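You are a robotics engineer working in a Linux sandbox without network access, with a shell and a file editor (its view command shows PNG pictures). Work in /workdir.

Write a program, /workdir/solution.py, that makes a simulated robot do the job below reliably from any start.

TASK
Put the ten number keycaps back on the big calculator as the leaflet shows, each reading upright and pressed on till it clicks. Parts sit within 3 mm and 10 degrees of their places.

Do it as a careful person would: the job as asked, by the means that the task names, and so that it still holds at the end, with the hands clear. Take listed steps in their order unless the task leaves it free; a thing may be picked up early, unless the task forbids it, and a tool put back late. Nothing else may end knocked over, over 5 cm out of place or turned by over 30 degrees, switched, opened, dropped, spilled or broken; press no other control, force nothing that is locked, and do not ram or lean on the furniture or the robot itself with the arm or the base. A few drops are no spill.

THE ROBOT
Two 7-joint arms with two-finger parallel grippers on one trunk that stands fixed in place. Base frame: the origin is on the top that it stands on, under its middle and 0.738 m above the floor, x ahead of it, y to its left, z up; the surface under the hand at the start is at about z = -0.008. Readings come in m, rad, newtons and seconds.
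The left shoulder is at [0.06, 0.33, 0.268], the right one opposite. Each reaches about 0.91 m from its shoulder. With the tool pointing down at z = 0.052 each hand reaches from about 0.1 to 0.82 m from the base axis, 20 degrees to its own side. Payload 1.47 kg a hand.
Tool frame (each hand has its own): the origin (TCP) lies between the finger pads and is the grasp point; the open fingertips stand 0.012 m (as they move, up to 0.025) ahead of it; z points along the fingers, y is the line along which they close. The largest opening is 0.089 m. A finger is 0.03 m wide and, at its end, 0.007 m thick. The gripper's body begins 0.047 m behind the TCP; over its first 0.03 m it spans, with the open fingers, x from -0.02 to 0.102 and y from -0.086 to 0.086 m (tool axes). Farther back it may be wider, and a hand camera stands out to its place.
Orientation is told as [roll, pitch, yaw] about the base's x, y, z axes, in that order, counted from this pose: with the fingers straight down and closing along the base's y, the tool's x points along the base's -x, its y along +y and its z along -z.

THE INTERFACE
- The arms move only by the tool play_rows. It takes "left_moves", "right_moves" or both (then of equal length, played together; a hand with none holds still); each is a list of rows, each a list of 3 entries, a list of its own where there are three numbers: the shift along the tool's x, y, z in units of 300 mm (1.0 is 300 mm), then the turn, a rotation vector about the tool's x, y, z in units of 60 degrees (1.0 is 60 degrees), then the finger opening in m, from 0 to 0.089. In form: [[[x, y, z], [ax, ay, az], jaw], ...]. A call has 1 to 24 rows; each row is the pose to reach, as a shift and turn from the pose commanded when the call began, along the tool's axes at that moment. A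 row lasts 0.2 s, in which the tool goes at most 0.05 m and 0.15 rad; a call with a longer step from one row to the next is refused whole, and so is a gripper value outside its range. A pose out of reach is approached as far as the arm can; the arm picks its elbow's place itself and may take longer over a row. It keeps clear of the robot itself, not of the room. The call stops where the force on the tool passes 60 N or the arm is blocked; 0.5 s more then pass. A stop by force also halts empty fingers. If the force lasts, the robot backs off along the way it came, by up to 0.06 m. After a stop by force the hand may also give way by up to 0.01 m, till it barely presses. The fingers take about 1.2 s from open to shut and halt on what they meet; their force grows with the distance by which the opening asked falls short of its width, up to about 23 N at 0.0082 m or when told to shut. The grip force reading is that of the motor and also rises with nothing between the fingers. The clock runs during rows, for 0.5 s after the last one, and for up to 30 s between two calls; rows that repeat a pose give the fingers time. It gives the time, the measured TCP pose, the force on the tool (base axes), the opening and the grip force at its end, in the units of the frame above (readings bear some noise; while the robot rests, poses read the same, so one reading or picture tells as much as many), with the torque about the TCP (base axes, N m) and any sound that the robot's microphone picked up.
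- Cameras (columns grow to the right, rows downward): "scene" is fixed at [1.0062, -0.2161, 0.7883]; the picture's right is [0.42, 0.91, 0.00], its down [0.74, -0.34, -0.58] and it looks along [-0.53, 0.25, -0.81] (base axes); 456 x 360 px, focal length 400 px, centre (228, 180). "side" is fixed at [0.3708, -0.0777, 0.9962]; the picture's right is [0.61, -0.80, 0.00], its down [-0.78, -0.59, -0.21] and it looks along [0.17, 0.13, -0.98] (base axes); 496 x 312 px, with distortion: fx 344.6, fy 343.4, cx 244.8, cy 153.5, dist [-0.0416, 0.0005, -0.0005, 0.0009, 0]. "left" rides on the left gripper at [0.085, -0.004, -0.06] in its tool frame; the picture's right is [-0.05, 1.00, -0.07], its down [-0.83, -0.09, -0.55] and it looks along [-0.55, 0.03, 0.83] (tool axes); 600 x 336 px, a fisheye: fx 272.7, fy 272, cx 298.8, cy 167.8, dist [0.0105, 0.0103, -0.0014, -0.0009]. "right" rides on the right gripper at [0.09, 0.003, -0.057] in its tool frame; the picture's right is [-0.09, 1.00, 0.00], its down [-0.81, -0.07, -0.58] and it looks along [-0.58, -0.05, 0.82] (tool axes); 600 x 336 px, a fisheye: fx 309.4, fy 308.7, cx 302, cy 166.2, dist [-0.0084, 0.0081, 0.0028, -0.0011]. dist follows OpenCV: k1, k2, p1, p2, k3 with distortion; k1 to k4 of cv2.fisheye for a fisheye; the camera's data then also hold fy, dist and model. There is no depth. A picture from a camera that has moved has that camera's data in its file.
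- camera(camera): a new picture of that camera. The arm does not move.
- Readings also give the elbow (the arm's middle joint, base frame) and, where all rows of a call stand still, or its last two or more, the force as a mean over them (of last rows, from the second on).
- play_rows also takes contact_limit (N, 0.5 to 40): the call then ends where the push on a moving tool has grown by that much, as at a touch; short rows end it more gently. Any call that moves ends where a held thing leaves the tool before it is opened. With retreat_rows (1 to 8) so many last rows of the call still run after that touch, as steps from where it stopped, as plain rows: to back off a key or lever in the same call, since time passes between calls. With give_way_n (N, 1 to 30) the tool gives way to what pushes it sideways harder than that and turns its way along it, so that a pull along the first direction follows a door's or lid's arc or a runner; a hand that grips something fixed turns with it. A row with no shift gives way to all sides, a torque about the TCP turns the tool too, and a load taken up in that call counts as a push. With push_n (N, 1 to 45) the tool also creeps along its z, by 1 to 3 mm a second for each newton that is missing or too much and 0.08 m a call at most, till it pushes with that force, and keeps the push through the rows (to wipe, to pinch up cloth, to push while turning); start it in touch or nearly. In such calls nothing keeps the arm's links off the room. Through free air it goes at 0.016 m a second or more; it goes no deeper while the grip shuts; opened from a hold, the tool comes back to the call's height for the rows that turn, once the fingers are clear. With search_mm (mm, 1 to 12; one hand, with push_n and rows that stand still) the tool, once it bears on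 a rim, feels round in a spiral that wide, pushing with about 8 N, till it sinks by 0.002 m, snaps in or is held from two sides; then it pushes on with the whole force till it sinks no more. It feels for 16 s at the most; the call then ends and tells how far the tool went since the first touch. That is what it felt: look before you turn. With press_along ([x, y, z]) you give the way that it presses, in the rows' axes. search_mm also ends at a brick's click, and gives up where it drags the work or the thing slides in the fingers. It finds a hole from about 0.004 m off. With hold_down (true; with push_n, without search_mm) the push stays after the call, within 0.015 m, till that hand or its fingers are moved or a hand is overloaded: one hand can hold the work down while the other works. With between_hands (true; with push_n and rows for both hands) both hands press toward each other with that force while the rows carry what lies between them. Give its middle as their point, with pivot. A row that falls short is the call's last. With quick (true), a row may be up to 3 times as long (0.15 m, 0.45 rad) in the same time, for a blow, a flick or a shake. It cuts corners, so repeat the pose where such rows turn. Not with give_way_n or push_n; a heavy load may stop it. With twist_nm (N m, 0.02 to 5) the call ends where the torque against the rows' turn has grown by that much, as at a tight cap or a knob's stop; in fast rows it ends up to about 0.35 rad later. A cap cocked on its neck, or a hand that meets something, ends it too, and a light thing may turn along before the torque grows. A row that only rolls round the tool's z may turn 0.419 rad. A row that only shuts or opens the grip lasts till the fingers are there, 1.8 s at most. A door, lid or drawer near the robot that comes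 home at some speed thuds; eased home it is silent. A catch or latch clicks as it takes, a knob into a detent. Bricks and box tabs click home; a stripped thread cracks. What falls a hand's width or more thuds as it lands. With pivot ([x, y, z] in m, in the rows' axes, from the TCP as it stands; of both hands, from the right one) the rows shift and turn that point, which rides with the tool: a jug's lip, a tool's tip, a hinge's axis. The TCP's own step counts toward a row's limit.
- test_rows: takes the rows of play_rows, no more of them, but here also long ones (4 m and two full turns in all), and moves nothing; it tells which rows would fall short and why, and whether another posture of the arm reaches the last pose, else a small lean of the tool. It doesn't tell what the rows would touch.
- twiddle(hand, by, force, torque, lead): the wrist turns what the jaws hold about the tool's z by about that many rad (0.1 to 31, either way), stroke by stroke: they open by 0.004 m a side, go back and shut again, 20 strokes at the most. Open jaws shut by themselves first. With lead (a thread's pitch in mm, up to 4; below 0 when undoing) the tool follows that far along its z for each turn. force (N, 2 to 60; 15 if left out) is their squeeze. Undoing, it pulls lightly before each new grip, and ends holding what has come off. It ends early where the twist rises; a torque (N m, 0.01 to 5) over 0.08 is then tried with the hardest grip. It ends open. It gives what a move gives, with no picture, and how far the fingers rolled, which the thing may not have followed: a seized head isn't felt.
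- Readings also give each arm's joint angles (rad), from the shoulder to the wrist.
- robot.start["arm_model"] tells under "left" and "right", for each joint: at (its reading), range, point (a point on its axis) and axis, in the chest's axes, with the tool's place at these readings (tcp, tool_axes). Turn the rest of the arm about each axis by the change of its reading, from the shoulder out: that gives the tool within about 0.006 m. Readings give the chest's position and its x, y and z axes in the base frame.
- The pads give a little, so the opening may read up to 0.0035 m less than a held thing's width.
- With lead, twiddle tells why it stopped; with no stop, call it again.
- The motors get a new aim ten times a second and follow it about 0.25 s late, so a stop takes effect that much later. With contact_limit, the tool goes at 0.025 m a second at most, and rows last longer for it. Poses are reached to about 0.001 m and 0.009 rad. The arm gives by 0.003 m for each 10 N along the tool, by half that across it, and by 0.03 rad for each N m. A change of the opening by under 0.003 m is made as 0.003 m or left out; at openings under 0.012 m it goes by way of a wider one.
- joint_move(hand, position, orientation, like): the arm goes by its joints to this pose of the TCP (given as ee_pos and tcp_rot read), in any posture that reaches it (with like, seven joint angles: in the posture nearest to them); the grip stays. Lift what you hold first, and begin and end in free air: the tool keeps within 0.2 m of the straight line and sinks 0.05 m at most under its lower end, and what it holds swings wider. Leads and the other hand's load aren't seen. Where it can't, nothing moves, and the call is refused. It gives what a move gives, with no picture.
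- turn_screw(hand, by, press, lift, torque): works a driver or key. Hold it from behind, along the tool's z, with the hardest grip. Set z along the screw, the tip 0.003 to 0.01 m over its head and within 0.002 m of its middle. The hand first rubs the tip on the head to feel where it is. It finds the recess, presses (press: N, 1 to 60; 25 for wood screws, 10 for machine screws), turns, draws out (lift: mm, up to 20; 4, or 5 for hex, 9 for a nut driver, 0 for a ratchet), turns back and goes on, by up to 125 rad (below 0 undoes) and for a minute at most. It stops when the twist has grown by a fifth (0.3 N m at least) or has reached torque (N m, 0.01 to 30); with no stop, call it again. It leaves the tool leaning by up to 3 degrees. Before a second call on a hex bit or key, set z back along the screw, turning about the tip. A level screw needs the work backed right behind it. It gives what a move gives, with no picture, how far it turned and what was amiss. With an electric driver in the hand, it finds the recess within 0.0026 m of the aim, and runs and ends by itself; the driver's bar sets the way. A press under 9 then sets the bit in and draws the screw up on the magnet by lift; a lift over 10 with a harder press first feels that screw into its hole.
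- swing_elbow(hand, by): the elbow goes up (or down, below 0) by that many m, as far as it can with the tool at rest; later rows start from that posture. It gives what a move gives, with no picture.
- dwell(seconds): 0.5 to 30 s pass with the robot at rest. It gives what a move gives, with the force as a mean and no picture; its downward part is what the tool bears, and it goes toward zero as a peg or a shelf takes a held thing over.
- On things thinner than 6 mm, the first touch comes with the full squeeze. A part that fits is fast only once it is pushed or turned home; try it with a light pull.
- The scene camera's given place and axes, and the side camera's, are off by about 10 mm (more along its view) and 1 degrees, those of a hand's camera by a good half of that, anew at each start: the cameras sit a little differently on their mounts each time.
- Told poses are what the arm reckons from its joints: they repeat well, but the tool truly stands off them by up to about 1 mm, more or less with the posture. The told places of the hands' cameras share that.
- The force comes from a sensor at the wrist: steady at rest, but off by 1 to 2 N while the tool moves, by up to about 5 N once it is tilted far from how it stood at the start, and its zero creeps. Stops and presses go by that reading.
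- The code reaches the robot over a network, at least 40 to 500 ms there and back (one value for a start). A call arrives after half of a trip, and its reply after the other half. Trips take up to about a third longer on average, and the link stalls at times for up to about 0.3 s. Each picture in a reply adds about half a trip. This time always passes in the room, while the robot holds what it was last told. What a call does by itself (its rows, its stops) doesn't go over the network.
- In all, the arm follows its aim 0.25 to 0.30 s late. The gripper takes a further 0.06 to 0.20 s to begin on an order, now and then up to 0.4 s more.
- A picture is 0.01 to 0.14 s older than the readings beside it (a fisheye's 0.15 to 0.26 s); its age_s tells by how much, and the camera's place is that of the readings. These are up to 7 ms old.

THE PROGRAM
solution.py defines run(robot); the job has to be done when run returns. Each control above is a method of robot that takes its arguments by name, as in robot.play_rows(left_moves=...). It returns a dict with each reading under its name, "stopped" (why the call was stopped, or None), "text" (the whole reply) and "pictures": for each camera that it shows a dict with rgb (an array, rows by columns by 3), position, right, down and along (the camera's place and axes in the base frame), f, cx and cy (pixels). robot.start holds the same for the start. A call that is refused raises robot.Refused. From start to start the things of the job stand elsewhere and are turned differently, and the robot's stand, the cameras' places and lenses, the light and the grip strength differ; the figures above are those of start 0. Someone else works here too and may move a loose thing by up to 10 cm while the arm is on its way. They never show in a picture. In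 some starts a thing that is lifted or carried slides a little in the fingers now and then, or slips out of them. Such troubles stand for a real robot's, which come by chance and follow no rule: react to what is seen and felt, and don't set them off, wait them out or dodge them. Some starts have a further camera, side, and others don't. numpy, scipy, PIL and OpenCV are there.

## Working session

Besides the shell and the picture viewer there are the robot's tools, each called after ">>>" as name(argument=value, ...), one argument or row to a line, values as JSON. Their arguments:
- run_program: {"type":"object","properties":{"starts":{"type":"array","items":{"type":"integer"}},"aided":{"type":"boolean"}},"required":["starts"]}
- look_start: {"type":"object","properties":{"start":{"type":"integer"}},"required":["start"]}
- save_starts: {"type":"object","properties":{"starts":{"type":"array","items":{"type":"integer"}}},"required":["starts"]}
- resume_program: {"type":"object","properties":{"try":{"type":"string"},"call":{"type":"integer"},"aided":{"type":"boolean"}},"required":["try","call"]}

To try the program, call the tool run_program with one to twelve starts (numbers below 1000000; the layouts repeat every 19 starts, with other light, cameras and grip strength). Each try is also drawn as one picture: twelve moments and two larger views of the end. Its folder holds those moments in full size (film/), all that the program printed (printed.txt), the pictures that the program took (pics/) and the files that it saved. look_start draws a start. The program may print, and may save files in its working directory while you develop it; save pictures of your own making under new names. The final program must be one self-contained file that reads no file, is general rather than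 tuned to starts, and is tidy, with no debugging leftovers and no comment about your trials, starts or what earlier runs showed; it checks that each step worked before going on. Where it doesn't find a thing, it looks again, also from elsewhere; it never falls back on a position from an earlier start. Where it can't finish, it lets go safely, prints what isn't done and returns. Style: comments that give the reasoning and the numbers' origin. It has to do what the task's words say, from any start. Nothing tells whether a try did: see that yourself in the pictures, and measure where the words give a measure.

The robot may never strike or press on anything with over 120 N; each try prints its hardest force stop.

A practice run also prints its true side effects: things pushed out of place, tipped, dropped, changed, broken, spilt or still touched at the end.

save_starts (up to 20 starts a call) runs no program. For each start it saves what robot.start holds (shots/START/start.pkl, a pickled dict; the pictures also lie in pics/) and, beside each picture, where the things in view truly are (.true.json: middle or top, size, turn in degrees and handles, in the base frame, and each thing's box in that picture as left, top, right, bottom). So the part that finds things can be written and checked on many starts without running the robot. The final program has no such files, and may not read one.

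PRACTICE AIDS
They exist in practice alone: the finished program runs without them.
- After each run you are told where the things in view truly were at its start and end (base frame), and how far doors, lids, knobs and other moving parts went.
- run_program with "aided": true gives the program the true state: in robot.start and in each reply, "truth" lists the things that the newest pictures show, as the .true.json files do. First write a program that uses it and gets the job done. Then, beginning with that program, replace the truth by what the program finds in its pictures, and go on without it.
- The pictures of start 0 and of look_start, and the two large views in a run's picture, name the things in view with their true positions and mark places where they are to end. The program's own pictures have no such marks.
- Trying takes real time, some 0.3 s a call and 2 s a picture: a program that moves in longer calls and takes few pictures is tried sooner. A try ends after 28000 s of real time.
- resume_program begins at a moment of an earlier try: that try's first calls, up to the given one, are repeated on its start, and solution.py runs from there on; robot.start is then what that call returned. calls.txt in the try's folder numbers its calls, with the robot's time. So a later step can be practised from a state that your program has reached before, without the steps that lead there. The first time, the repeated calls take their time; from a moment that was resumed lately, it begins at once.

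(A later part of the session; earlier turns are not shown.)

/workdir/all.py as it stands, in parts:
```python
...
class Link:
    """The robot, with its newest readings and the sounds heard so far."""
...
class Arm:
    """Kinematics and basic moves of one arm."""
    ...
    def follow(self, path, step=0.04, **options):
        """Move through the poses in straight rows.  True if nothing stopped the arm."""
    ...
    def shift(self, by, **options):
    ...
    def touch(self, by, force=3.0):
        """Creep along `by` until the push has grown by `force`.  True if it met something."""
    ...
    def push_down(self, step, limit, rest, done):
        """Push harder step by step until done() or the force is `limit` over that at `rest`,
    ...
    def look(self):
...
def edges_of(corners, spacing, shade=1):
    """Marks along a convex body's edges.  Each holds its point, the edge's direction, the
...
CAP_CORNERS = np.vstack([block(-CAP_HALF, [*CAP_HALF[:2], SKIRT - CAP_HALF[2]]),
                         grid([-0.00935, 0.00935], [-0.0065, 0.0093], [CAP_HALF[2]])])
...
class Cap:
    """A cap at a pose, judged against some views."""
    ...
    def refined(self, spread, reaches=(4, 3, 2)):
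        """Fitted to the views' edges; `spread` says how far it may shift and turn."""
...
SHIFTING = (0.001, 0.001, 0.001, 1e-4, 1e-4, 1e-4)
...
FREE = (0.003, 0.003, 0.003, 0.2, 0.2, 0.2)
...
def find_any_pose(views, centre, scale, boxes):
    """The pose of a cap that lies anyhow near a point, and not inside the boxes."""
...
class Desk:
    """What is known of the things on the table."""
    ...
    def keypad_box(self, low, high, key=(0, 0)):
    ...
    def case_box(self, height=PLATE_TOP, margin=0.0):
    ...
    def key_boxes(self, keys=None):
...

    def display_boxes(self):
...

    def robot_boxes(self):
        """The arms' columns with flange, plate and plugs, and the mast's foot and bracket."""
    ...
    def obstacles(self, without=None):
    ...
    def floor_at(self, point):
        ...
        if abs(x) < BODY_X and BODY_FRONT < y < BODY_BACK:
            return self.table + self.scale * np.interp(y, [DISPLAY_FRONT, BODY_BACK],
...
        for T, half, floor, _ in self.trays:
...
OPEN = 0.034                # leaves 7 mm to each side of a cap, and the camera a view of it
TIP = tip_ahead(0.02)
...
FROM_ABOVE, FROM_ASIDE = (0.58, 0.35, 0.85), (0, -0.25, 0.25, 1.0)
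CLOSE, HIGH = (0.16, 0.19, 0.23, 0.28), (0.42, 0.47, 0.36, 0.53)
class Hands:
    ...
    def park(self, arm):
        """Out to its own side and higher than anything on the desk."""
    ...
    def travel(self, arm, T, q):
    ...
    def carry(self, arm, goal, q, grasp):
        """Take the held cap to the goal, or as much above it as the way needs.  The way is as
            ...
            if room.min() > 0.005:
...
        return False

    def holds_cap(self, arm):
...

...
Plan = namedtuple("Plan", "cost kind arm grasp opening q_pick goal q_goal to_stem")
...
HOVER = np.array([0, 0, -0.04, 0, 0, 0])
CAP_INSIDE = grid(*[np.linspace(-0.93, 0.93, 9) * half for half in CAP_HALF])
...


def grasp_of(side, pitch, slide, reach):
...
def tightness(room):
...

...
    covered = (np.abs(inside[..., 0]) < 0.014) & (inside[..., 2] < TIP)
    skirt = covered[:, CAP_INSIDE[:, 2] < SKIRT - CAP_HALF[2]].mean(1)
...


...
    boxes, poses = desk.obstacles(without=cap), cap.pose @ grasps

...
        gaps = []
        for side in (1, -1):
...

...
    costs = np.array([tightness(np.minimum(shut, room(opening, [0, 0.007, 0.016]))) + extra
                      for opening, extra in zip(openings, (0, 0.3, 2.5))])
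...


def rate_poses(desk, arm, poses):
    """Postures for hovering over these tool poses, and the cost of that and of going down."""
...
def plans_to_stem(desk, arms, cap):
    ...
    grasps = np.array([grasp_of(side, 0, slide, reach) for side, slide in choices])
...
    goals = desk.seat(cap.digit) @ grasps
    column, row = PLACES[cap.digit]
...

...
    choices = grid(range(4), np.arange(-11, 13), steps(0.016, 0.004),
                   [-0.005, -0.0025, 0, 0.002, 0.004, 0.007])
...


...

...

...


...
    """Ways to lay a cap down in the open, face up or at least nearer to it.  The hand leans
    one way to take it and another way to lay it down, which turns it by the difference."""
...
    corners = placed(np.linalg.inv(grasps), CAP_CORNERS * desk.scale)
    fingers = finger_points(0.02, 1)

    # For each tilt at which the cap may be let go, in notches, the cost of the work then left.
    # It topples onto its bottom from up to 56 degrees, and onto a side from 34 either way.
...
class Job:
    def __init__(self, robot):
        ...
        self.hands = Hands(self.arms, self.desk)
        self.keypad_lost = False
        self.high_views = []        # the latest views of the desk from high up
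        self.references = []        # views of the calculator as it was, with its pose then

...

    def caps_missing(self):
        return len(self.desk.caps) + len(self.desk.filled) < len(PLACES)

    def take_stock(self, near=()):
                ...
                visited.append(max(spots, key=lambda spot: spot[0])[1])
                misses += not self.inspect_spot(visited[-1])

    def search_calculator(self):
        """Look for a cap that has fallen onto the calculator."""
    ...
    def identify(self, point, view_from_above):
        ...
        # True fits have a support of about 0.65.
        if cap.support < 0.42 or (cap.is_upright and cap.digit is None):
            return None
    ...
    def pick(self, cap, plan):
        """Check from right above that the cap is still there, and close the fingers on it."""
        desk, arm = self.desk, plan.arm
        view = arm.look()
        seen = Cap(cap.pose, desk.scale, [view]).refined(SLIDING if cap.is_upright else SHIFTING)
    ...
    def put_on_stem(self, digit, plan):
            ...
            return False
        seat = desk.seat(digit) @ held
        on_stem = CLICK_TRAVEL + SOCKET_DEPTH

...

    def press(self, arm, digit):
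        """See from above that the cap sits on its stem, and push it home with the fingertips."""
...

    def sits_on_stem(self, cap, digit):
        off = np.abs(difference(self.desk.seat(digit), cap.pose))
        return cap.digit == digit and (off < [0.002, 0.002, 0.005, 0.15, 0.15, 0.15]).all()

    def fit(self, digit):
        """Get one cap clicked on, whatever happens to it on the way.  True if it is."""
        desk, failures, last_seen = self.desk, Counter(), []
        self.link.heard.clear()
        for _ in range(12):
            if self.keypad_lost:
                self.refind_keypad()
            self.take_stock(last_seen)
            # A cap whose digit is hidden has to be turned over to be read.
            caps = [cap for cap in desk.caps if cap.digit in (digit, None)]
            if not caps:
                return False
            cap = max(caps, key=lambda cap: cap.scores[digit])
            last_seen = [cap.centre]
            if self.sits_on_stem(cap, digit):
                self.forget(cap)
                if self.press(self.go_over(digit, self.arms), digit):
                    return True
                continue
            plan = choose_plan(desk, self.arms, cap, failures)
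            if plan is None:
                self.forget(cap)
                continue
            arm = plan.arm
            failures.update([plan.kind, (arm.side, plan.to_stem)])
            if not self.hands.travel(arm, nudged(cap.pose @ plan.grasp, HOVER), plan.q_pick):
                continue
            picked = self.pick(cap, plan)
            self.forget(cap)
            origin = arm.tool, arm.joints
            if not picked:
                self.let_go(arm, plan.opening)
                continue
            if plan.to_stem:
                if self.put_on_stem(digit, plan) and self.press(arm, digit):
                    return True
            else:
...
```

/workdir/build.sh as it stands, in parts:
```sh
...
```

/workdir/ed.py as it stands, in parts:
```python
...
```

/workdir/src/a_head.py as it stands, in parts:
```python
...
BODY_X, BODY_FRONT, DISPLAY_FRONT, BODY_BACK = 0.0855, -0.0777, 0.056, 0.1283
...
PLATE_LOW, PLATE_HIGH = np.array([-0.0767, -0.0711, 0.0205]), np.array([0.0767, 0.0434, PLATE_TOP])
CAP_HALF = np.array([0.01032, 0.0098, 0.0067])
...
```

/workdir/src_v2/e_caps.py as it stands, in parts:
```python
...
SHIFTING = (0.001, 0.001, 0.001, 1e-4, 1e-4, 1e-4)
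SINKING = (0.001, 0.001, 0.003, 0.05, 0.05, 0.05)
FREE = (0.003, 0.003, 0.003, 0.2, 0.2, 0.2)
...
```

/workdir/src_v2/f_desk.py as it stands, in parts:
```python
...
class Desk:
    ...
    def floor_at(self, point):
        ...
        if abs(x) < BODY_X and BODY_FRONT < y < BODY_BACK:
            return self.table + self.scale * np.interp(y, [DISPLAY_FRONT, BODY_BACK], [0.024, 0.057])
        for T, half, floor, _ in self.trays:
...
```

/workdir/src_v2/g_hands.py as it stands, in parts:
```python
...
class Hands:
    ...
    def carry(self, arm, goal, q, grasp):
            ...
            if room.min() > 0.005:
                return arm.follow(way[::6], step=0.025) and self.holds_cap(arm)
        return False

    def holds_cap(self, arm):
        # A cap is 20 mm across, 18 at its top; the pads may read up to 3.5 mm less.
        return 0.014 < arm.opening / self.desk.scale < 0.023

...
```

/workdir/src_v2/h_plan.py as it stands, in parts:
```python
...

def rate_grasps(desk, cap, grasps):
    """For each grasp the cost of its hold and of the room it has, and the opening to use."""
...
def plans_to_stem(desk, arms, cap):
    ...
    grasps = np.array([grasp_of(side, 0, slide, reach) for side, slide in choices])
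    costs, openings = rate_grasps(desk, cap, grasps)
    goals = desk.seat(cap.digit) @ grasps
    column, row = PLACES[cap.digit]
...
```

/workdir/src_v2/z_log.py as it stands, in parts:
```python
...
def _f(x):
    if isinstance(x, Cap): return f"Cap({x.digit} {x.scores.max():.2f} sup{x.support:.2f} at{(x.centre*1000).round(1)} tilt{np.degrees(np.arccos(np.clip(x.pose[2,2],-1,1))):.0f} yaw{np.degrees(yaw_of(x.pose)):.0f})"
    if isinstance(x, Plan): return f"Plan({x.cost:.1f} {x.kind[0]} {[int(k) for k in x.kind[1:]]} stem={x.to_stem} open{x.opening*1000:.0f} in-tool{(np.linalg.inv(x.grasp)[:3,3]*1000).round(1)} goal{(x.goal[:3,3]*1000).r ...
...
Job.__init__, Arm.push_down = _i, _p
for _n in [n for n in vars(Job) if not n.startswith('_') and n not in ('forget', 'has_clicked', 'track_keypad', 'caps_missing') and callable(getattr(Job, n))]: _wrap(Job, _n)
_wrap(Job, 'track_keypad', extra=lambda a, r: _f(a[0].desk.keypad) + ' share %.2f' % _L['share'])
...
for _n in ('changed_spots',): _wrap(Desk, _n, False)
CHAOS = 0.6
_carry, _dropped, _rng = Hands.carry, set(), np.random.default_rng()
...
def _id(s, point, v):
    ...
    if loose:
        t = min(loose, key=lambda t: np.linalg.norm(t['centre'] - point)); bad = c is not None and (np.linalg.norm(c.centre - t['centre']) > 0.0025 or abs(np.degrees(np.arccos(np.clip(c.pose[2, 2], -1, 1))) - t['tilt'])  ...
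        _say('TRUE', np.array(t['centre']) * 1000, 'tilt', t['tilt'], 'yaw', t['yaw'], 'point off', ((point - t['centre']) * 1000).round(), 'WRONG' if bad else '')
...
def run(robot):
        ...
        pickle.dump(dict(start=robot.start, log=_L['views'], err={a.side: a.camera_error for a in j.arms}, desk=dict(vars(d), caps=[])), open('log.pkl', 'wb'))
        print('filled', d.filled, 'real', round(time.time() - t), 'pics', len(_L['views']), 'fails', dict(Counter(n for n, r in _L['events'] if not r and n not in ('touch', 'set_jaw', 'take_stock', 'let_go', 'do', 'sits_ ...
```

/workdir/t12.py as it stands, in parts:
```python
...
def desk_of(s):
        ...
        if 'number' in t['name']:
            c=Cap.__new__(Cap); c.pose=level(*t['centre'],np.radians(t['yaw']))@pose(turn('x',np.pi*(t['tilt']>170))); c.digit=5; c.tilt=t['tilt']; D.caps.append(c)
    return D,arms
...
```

```bash
cd /workdir && rm -rf src_v2 && cp -r src src_v2 && python - <<'E'
from ed import *
# ---- display as a slope
sub('a',"PLATE_LOW, PLATE_HIGH =","DISPLAY_LOW, DISPLAY_HIGH = 0.024, 0.057                    # its slope's two ends\nPLATE_LOW, PLATE_HIGH =")
cut('f','    def display_boxes(self):','    def robot_boxes','''    def display_boxes(self):
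        """The display's sloping face, and the case under its rear half."""
        run, rise = BODY_BACK - DISPLAY_FRONT, DISPLAY_HIGH - DISPLAY_LOW
        face = self.keypad @ pose(turn("x", np.arctan2(rise, run)),
                                  self.scale * np.array([0, DISPLAY_FRONT, DISPLAY_LOW]))
        x, y = self.scale * BODY_X, self.scale * np.hypot(run, rise)
        return [box(face, [-x, 0, -0.008], [x, y, 0.001]),
                self.keypad_box([-BODY_X, DISPLAY_FRONT + run / 2, 0],
                                [BODY_X, BODY_BACK, DISPLAY_LOW + rise / 2])]

''')
sub('f',"            return self.table + self.scale * np.interp(y, [DISPLAY_FRONT, BODY_BACK], [0.024, 0.057])",
"            return self.table + self.scale * np.interp(y, [DISPLAY_FRONT, BODY_BACK],\n                                                       [DISPLAY_LOW, DISPLAY_HIGH])")
sub('e',"SINKING = (0.001, 0.001, 0.003, 0.05, 0.05, 0.05)","SINKING = (0.0001, 0.0001, 0.003, 0.05, 0.05, 0.05)")
# ---- planner
sub('h',"CAP_INSIDE = grid(*[np.linspace(-0.93, 0.93, 9) * half for half in CAP_HALF])\n",
"CAP_INSIDE = grid(*[np.linspace(-0.93, 0.93, 9) * half for half in CAP_HALF])\nCAP_EDGES = edges_of(CAP_CORNERS, 0.0007)[:, 0]\nNOTCH = np.pi / 12          # the steps in which the hand's lean is chosen\n")
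cut('h','def rate_grasps','def rate_poses','''def rate_hold(grasps, scale):
    """The cost of how little of the cap, and of its skirt, lies between the pads."""
    inside = placed(np.linalg.inv(grasps), CAP_INSIDE * scale)
    covered = (np.abs(inside[..., 0]) < 0.014) & (inside[..., 2] < TIP)
    skirt = covered[:, CAP_INSIDE[:, 2] < SKIRT - CAP_HALF[2]].mean(1)
    return np.where(covered.mean(1) < 0.2, np.inf, 7 * np.exp(-skirt / 0.12))


def rate_room(desk, cap, grasps):
    """For each grasp the cost of the room that the fingers have, and the opening to use."""
    x, y, z = np.moveaxis(placed(np.linalg.inv(grasps), CAP_EDGES * desk.scale), -1, 0)
    widths = 2 * (np.abs(y) * (np.abs(x) < 0.016) * (z < TIP + 0.001)).max(1)
    boxes, poses = desk.obstacles(without=cap), cap.pose @ grasps

    def room(openings, backs):
        gaps = []
        for side in (1, -1):
            finger = np.vstack([finger_points(0.02, side) - [0, 0, back] for back in backs])
            outward = side * (openings[:, None, None] - 0.02) / 2 * poses[:, None, :3, 1]
            gaps.append(clearance(placed(poses, finger[finger[:, 2] > -0.02]) + outward, boxes, 0.008))
        return np.minimum(*gaps)

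    openings = np.array([np.maximum(OPEN, widths + 0.009), widths + 0.007, widths + 0.003])
    shut = room(widths, [0])
    costs = np.array([tightness(np.minimum(shut, room(opening, [0, 0.007, 0.016]))) + extra
                      for opening, extra in zip(openings, (0, 0.3, 2.5))])
    return costs.min(0), np.choose(costs.argmin(0), openings)


''')
sub('h',"    costs, openings = rate_grasps(desk, cap, grasps)\n    goals","    costs, openings = rate_room(desk, cap, grasps)\n    costs += rate_hold(grasps, desk.scale)\n    goals")
cut('h','def plans_to_floor',None,'''def square_grasps(cap):
    """Grasps across two sides of the cap, leaning any way: their kinds, poses and costs."""
    choices = grid(range(4), np.arange(-11, 13), steps(0.016, 0.004),
                   [-0.005, -0.0025, 0, 0.002, 0.004, 0.007])
    grasps = np.array([grasp_of(side, NOTCH * lean, *shift) for side, lean, *shift in choices])
    return choices[:, :2], grasps, rate_hold(grasps, cap.scale) + 30 * np.abs(choices[:, 2])


def rough_grasps(cap):
    """The same for grasps from above on whatever part of a wedged cap sticks out."""
    choices = grid(range(24), [-2, 0, 2], [-2, 0, 2], steps(0.012, 0.006),
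                   [0.004, 0.006, 0.009, 0.012, 0.015])
    slide, depth = choices[:, 3:].T
    turns = cap.pose[:3, :3].T @ turn("ZYX", NOTCH * choices[:, :3]) @ FINGERS_DOWN
    x, y, z = (CAP_EDGES * cap.scale @ turns).T
    z = np.where(np.abs(x - slide) < 0.014, z, np.inf)
    tip = z.min(0) + depth

    def sides(down_to):
        return np.where(z < down_to, y, 1).min(0), np.where(z < down_to, y, -1).max(0)

    grasps = np.array([pose(R) @ pose(position=at) for R, *at
                       in zip(turns, slide, np.mean(sides(tip), 0), tip - TIP)])
    # It is squeezed out if it widens at the fingertips, and twists unless faces meet the pads.
    widening = (np.ptp(sides(tip + 0.001), 0) - np.ptp(sides(tip - 0.002), 0)) / 0.003
    return choices[:, :3], grasps, 5 + 8 * widening + 15 * (1 - np.abs(turns[:, :, 1]).max(1))


def plans_to_floor(desk, arms, cap, kinds, grasps, costs):
    """Ways to lay a cap down in the open, face up or at least nearer to it.  The hand leans
    one way to take it and another way to lay it down, which turns it by the difference."""
    usable = ((cap.pose @ grasps)[:, 2, 2] < -0.45) & np.isfinite(costs)
    kinds, grasps = kinds[usable], grasps[usable]
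    room_costs, openings = rate_room(desk, cap, grasps)
    costs = costs[usable] + room_costs
    corners = placed(np.linalg.inv(grasps), CAP_CORNERS * desk.scale)
    fingers = finger_points(0.02, 1)

    # For each tilt at which the cap may be let go, in notches, the cost of the work then left.
    # It topples onto its bottom from up to 56 degrees, and onto a side from 34 either way.
    left_to_do = {0: 4, 1: 5, 2: 6.5, 3: 8.5, 5: 12, 6: 11, 7: 12, 8: 14, 11: 19, 12: 18}
    spot, yaws = free_spot(desk, arms, cap), np.arange(12) * np.pi / 6
    if np.linalg.norm((spot - cap.centre)[:2]) < 0.03 and not cap.is_upright:
        # It lies in the open already, so only turning it over is of any use.
        tilt = np.arccos(np.clip(cap.pose[2, 2], -1, 1)) / NOTCH
        left_to_do = {end: cost for end, cost in left_to_do.items() if end < max(1, tilt - 2.5)}
    best = {}
    for lean in range(-4, 5):
        up = pointing_down(0, NOTCH * lean)[2]
        tilts = np.arccos(np.clip(grasps[:, 2, :3] @ up, -1, 1)) / NOTCH
        # A finger's corner may reach the floor first; the cap then drops the rest.
        drop = np.maximum(0, (corners @ up).min(1) - (fingers @ up).min())
        for i in np.flatnonzero(np.isfinite(costs) & (drop < 0.008)):
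            cost = costs[i] + 500 * drop[i] + left_to_do.get(round(tilts[i]), np.inf)
            key = (*kinds[i], lean)
            if cost < best.get(key, (np.inf,))[0]:
                best[key] = (cost, i, lean, (corners[i] @ up).min() - drop[i])
    best = sorted(best.values())[:400]
    for arm in arms if best else ():
        layings = {lean: rate_poses(desk, arm, [level(*spot + UP * 0.012, yaw)
                                                @ grasp_of(0, NOTCH * lean, 0, 0) for yaw in yaws])
                   for lean in range(-4, 5)}
        picks = rate_poses(desk, arm, [cap.pose @ grasps[entry[1]] for entry in best])
        for (cost, i, lean, lowest), q_pick, pick_cost in zip(best, *picks):
            q_goal, goal_costs = layings[lean]
            goal_costs = goal_costs + 0.4 * np.abs(q_goal - q_pick).max(1)
            k = goal_costs.argmin()
            R = pointing_down(yaws[k], NOTCH * lean)
            goal = pose(R, spot - np.r_[(R @ corners[i].mean(0))[:2], lowest])
            leaning = 2 + (cap.pose @ grasps[i])[2, 2] + R[2, 2]
            yield Plan(cost + pick_cost + goal_costs[k] + 2 * leaning, (arm.side, *kinds[i]), arm,
                       grasps[i], openings[i], q_pick, goal, q_goal[k], False)


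def choose_plan(desk, arms, cap, tried):
    """The cheapest plan, or None.  Each sort is only worked out if it could be the cheapest."""
    def price(plan):
        return plan.cost + 3 * tried[plan.kind] + 0.7 * tried[plan.arm.side, plan.to_stem]

    plans = []
    if cap.is_upright and cap.digit is not None:
        plans += plans_to_stem(desk, arms, cap)
    for least, grasps in ((4.5, square_grasps), (14, rough_grasps)):
        if min(map(price, plans), default=np.inf) > least:
            plans += plans_to_floor(desk, arms, cap, *grasps(cap))
    return min((plan for plan in plans if np.isfinite(plan.cost)), key=price, default=None)


''')
sub('g','''                return arm.follow(way[::6], step=0.025) and self.holds_cap(arm)
''','''                # A cap that is caught must not lift the calculator, which weighs about 6 N.
                return (arm.shift(UP * min(0.005, height - start[2, 3]), contact_limit=4)
                        and arm.follow(way[::6], step=0.025) and self.holds_cap(arm))
''')
sub('g','''        # A cap is 20 mm across, 18 at its top; the pads may read up to 3.5 mm less.
        return 0.014 < arm.opening / self.desk.scale < 0.023''','''        # A cap is 13 mm high and 29 from corner to corner; the pads may read 3.5 mm less.
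        return arm.jaw == 0 and 0.009 < arm.opening / self.desk.scale < 0.029''')
E
cat > t16.py <<'E'
from dev import *
def desk_at(run,k):
    d,arms0,vs=load2(run); p=d['log'][k]
    link=Link(types.SimpleNamespace(start=d['start'])); arms=[Arm(link,s) for s in ('left','right')]; D=Desk(arms); vars(D).update(d['desk']); D.keypad=p['keypad']; D.filled=p['filled']; D.caps=[]
    for T,dg in p['caps']:
        c=Cap.__new__(Cap); c.pose,c.digit,c.scale=T,dg,D.scale; D.caps.append(c)
    return D,arms,vs
def show(p,c): return p and f"{p.cost:.1f} {p.kind[0]} {[int(k) for k in p.kind[1:]]} {p.to_stem} open{p.opening:.3f} in-tool{np.linalg.inv(p.grasp)[:3,3]} closing{p.grasp[:3,1]} endtilt{np.degrees(np.arccos((p.goal@np.linalg.inv(p.grasp))[2,2])):.0f}"
if __name__=='__main__':
  for run,ks,pt in [('018_start15',(46,49),(.358,-.1135,.028)),('018_start10',(56,59),(.322,-.034,.033)),('018_start11',(71,74),(.296,.096,.032))]:
    D,arms,vs=desk_at(run,ks[1]-1); c=find_any_pose(vs[ks[0]-1:ks[1]],np.array(pt),D.scale,D.key_boxes()+[D.case_box()]); D.caps.append(c)
    print(run,c.centre,c.support,c.merit, 'inside', clearance(apply(c.pose,CAP_EDGES*D.scale),D.obstacles(without=c)))
    for g in (square_grasps,rough_grasps):
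        t=time.time(); ps=sorted(plans_to_floor(D,arms,c,*g(c)),key=lambda p:p.cost); print(g.__name__,round(time.time()-t,1))
        for p in ps[:9:3]: print('  ',show(p,c))
E
python t16.py
```

```text
018_start15 [ 0.358 -0.113  0.028] 0.5404038471242423 0.7784354707194023 inside -0.0014921646794484843
square_grasps 1.1
   16.5 right [1, -8] False open0.028 in-tool[-0.012 -0.     0.025] closing[-1.  0.  0.] endtilt105
   18.2 right [1, -9] False open0.028 in-tool[-0.008 -0.     0.027] closing[-1.  0.  0.] endtilt105
   18.9 right [1, -9] False open0.028 in-tool[-0.008 -0.     0.027] closing[-1.  0.  0.] endtilt120
rough_grasps 2.6
   19.7 right [23, 2, 0] False open0.034 in-tool[-0.012 -0.     0.031] closing[-0.994 -0.102  0.037] endtilt110
   20.3 right [0, 2, 0] False open0.034 in-tool[-0.012  0.     0.031] closing[-0.988  0.134 -0.074] endtilt95
   21.5 left [0, 2, 0] False open0.034 in-tool[-0.012  0.     0.031] closing[-0.988  0.134 -0.074] endtilt110
018_start10 [ 0.322 -0.034  0.033] 0.5858466272371742 0.8222240729226732 inside -0.0007598727171283827
square_grasps 0.8
rough_grasps 3.0
   18.7 right [9, 0, 0] False open0.034 in-tool[0.006 0.002 0.031] closing[-0.135  0.939  0.317] endtilt97
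   19.2 right [9, -2, 0] False open0.034 in-tool[0.012 0.002 0.032] closing[-0.135  0.939  0.317] endtilt83
   19.3 right [21, 0, 0] False open0.034 in-tool[-0.006 -0.002  0.031] closing[ 0.135 -0.939 -0.317] endtilt111
018_start11 [0.296 0.096 0.032] 0.6272524805511385 0.8057354898390049 inside -0.001516717098681052
square_grasps 0.8
rough_grasps 3.4
   17.3 left [1, 0, 0] False open0.034 in-tool[-0.012 -0.002  0.031] closing[-0.259 -0.036  0.965] endtilt97
   17.4 right [12, 2, 0] False open0.034 in-tool[-0.006  0.001  0.031] closing[ 0.039  0.176 -0.984] endtilt97
   17.5 right [1, 0, 0] False open0.034 in-tool[-0.012 -0.002  0.031] closing[-0.259 -0.036  0.965] endtilt97
```

```bash
cd /workdir && python - <<'E'
from ed import *
sub('i',"        self.keypad_lost = False\n        self.high_views","        self.keypad_lost = False\n        self.expected = len(PLACES)     # caps to account for, less those searched for in vain\n        self.high_views")
sub('i',"self.high_views = []        # the","self.high_views = []            # the")
sub('i',"self.references = []        # views","self.references = []            # views")
sub('i','''    def caps_missing(self):
        return len(self.desk.caps) + len(self.desk.filled) < len(PLACES)
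''','''    def caps_missing(self):
        return max(0, self.expected - len(self.desk.caps) - len(self.desk.filled))
''')
sub('i','''                misses += not self.inspect_spot(visited[-1])
''','''                misses += not self.inspect_spot(visited[-1])
        self.expected -= self.caps_missing()
''')
sub('i','''        if cap.support < 0.42 or (cap.is_upright''','''        if min(cap.support, cap.merit) < 0.42 or (cap.is_upright''')
sub('i','''        desk, arm = self.desk, plan.arm
        if not self.hands.carry(arm, shifted(plan.goal, UP * 0.02)''','''        desk, arm = self.desk, plan.arm
        if not self.hands.carry(arm, shifted(plan.goal, UP * 0.02)''')
sub('i','''        seat = desk.seat(digit) @ held
''','''        self.link.heard.clear()
        seat = desk.seat(digit) @ held
''')
cut('i','    def press(self',None,'''    def sits_on_stem(self, cap, digit):
        off = np.abs(difference(self.desk.seat(digit), cap.pose))
        return cap.digit == digit and (off < [0.002, 0.002, 0.0055, 0.15, 0.15, 0.15]).all()

    def shows_on_stem(self, view, digit):
        """One view can't tell nearer from higher, so the cap is only sought along its stem."""
        loose = shifted(self.desk.seat(digit), UP * CLICK_TRAVEL)
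        return self.sits_on_stem(Cap(loose, self.desk.scale, [view]).refined(SINKING), digit)

    def press(self, arm, digit):
        """See from above that the cap sits on its stem, and push it home with the fingertips."""
        hover, view = arm.aim, arm.look()
        if not self.track_keypad(view) or not self.shows_on_stem(view, digit):
            return False
        rest = arm.force
        higher = self.touch_place(arm, digit, KEY_TOP)
        is_on = higher is not None and higher < SOCKET_DEPTH - 0.0005
        if is_on:
            # A push fit takes up to 42 N; the robot stops itself at 60.
            arm.push_down(0.003, 48, rest, self.has_clicked)
        arm.follow([hover], step=0.015)
        arm.jaw = OPEN
        # A cap that was already level with the other keys has no click left to give.
        return is_on and (self.has_clicked() or higher < CLICK_TRAVEL / 3)

    def has_clicked(self):
        return "snap" in str(self.link.heard)

    def move_cap(self, cap, plan):
        """Carry out a plan, ending with the hand empty.  True if the cap is on its stem."""
        arm = plan.arm
        if not self.hands.travel(arm, nudged(cap.pose @ plan.grasp, HOVER), plan.q_pick):
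            return False
        picked = self.pick(cap, plan)
        self.forget(cap)
        origin = arm.tool, arm.joints
        if picked and plan.to_stem and self.put_on_stem(cap.digit, plan):
            return True
        if picked and not plan.to_stem:
            self.lay_down(arm, plan.goal, plan.q_goal, plan.grasp)
        if self.hands.holds_cap(arm):
            self.lay_down(arm, *origin, plan.grasp, plan.opening)
        if arm.jaw == 0 or not picked:
            self.let_go(arm, plan.opening)
        return False

    def fit(self, digit):
        """Get one cap clicked on, whatever happens to it on the way.  True if it is."""
        desk, tried, last_seen = self.desk, Counter(), []
        for _ in range(16):
            if self.keypad_lost:
                self.refind_keypad()
            self.take_stock(last_seen)
            # A cap whose digit is hidden has to be turned over to be read.
            caps = [cap for cap in desk.caps if cap.digit in (digit, None)]
            for cap in sorted(caps, key=lambda cap: -cap.scores[digit]):
                if self.sits_on_stem(cap, digit) and tried["press"] < 2:
                    tried["press"] += 1
                    self.forget(cap)
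                    self.link.heard.clear()
                    arm, on_stem = self.go_over(digit, self.arms), True
                    break
                plan = choose_plan(desk, self.arms, cap, tried)
                if plan:
                    tried.update([plan.kind, (plan.arm.side, plan.to_stem)])
                    arm, on_stem = plan.arm, self.move_cap(cap, plan)
                    break
            else:
                # Either it isn't found or it can't be taken as it seems to lie: look afresh.
                tried["look"] += 1
                if tried["look"] > 2:
                    break
                desk.caps = [cap for cap in desk.caps if cap not in caps]
                self.expected, last_seen = len(PLACES), [cap.centre for cap in caps]
                continue
            if on_stem and self.press(arm, digit):
                return True
            last_seen = [apply(arm.tool, [0, 0, TIP - HOVER[2]]), cap.centre]
        return False

    def check_keys(self):
        """Read the fitted keys once more.  Any that no view shows upright counts as not done."""
        desk, views, unseen = self.desk, [], set(self.desk.filled)
        for _ in range(4):
            view = self.hands.view(desk.seat(2)[:3, 3], FROM_ABOVE, CLOSE[1:], views)
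            if view and self.track_keypad(view):
                views.append(view)
                unseen = {digit for digit in unseen if not self.shows_on_stem(view, digit)}
            else:
                self.refind_keypad()
            if not unseen:
                break
        desk.filled = [digit for digit in desk.filled if digit not in unseen]

    def left_to_do(self):
        return [digit for digit in PLACES if digit not in self.desk.filled]

    def do(self):
        self.map_desk()
        # A cap that was given up gets a second turn, when the others are out of the way.
        for _ in range(2):
            for digit in self.left_to_do():
                if self.fit(digit):
                    self.desk.filled.append(digit)
            self.check_keys()
            if not self.left_to_do():
                break


def run(robot):
    job = Job(robot)
    try:
        job.do()
    except (Failed, robot.Refused) as error:
        print(f"Stopped: {error}.")
    for arm in job.arms:
        if job.hands.holds_cap(arm):
            arm.touch(-UP * 0.2)
            job.let_go(arm, arm.opening + 0.004)
        job.hands.park(arm)
    if job.left_to_do():
        print("Not done: these keycaps are not on:", *job.left_to_do())
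    else:
        print("All ten keycaps are on.")
''')
sub('z',"CHAOS = 0.6","CHAOS = 0")
sub('z',"sup{x.support:.2f} at","sup{x.support:.2f} m{x.merit:.2f} at")
sub('z',"'track_keypad', 'caps_missing')","'track_keypad', 'caps_missing', 'left_to_do')")
sub('z',"'map_desk', 'search_calculator')","'map_desk', 'search_calculator', 'check_keys', 'move_cap')")
sub('z',"> 0.0025 or abs","> 0.0035 or abs")
E
cat > t17.py <<'E'
from dev import *
import re
rows=[];fin=[]
for f in sorted(glob.glob('runs/01[578]_*/trace.txt')):
    run=f.split('/')[1]; d,arms,vs=load2(run); L=open(f).read().split('\n'); D=Desk.__new__(Desk); vars(D).update(d['desk'])
    seen=set()
    for i,l in enumerate(L):
        m=re.search(r'v *(\d+)\] +sits_on_stem.*\) (\d) -> (\w+)',l)
        if m and 'track_keypad' in L[i-1] and 'True' in L[i-1] and (m[2],m[3]) not in seen:
            seen.add((m[2],m[3])); k,dg=int(m[1]),int(m[2]); t=re.search(r'T\[(.*?)\]y(\S+)',L[i-1]); D.keypad=level(*np.array(t[1].split(),float)/1e3,np.radians(float(t[2])))
            c=Cap(shifted(D.seat(dg),UP*CLICK_TRAVEL),D.scale,[vs[k-1]]).refined(SINKING); o=difference(D.seat(dg),c.pose)
            rows.append([c.scores[dg],c.support,*o[:3]*1e3,*o[3:]])
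            if c.digit!=dg or c.scores[dg]<.88 or m[3]=='False' or o[2]>.005: print(run,k,dg,m[3],c.digit,np.array(rows[-1]))
rows=np.array(rows); print(len(rows)); print(np.percentile(rows,[0,5,50,95,100],axis=0))
E
python t17.py
```

```text
018_start4 133 3 False 3 [ 0.949  0.703  0.025 -0.034  1.517 -0.023  0.006 -0.005]
018_start6 144 2 False 2 [ 0.949  0.608  0.048 -0.031  1.628 -0.039  0.029 -0.019]
115
[[ 0.9    0.457 -0.197 -0.236  0.432 -0.074 -0.055 -0.091]
 [ 0.932  0.556 -0.092 -0.146  0.715 -0.052 -0.044 -0.042]
 [ 0.96   0.698 -0.001 -0.005  1.271 -0.026  0.001  0.003]
 [ 0.98   0.787  0.055  0.084  1.779  0.013  0.029  0.042]
 [ 0.984  0.807  0.13   0.171  2.354  0.037  0.043  0.072]]
```

```bash
cd /workdir && ./build.sh && python -c "import ast;ast.parse(open('solution.py').read())" && python -m pyflakes solution.py 2>/dev/null | head; sed -i 's/c.digit=5; c.tilt/c.digit=5; c.scale=D.scale; c.tilt/' t12.py; python t12.py 15 9 17
```

```text
1858 solution.py
15 [0.218 0.017 0.004] 180 16.4 left [0, -9] False open0.034 [-0.008  0.     0.027] goal[0.22  0.083 0.032] lean-30 4.6
15 [0.184 0.123 0.008] 0 5.0 left [1] True open0.028 [-0.006 -0.     0.023] goal[ 0.297 -0.076  0.048] lean0 2.0
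15 [0.343 0.104 0.008] 0 7.6 left [1, 0] False open0.028 [ 0.016 -0.     0.021] goal[0.282 0.136 0.029] lean0 1.7
15 [0.194 0.254 0.008] 0 6.8 left [2, -1] False open0.034 [ 0.004 -0.     0.023] goal[0.268 0.229 0.031] lean-15 1.8
9 [0.358 0.351 0.001] 0 3.0 left [3] True open0.027 [0.006 0.    0.023] goal[0.269 0.094 0.039] lean0 0.1
9 [ 0.138 -0.028  0.001] 0 7.5 right [3, -1] False open0.034 [0.004 0.    0.023] goal[ 0.187 -0.041  0.024] lean-15 1.9
9 [ 0.121 -0.103  0.001] 0 5.0 right [3] True open0.034 [-0.003  0.     0.023] goal[0.276 0.09  0.039] lean0 1.7
9 [ 0.087 -0.192  0.001] 0 10.3 left [2] True open0.034 [-0.003 -0.     0.023] goal[0.272 0.089 0.039] lean0 1.8
17 [0.222 0.201 0.005] 0 4.2 left [0] True open0.026 [-0.006  0.     0.023] goal[0.277 0.068 0.044] lean0 0.2
17 [0.246 0.335 0.005] 0 5.8 left [1, -1] False open0.034 [ 0.004 -0.     0.023] goal[0.297 0.323 0.028] lean-15 1.8
17 [ 0.102 -0.226  0.001] 0 8.8 right [2, -2] False open0.034 [ 0.012 -0.     0.021] goal[ 0.27  -0.226  0.029] lean-30 1.9
```

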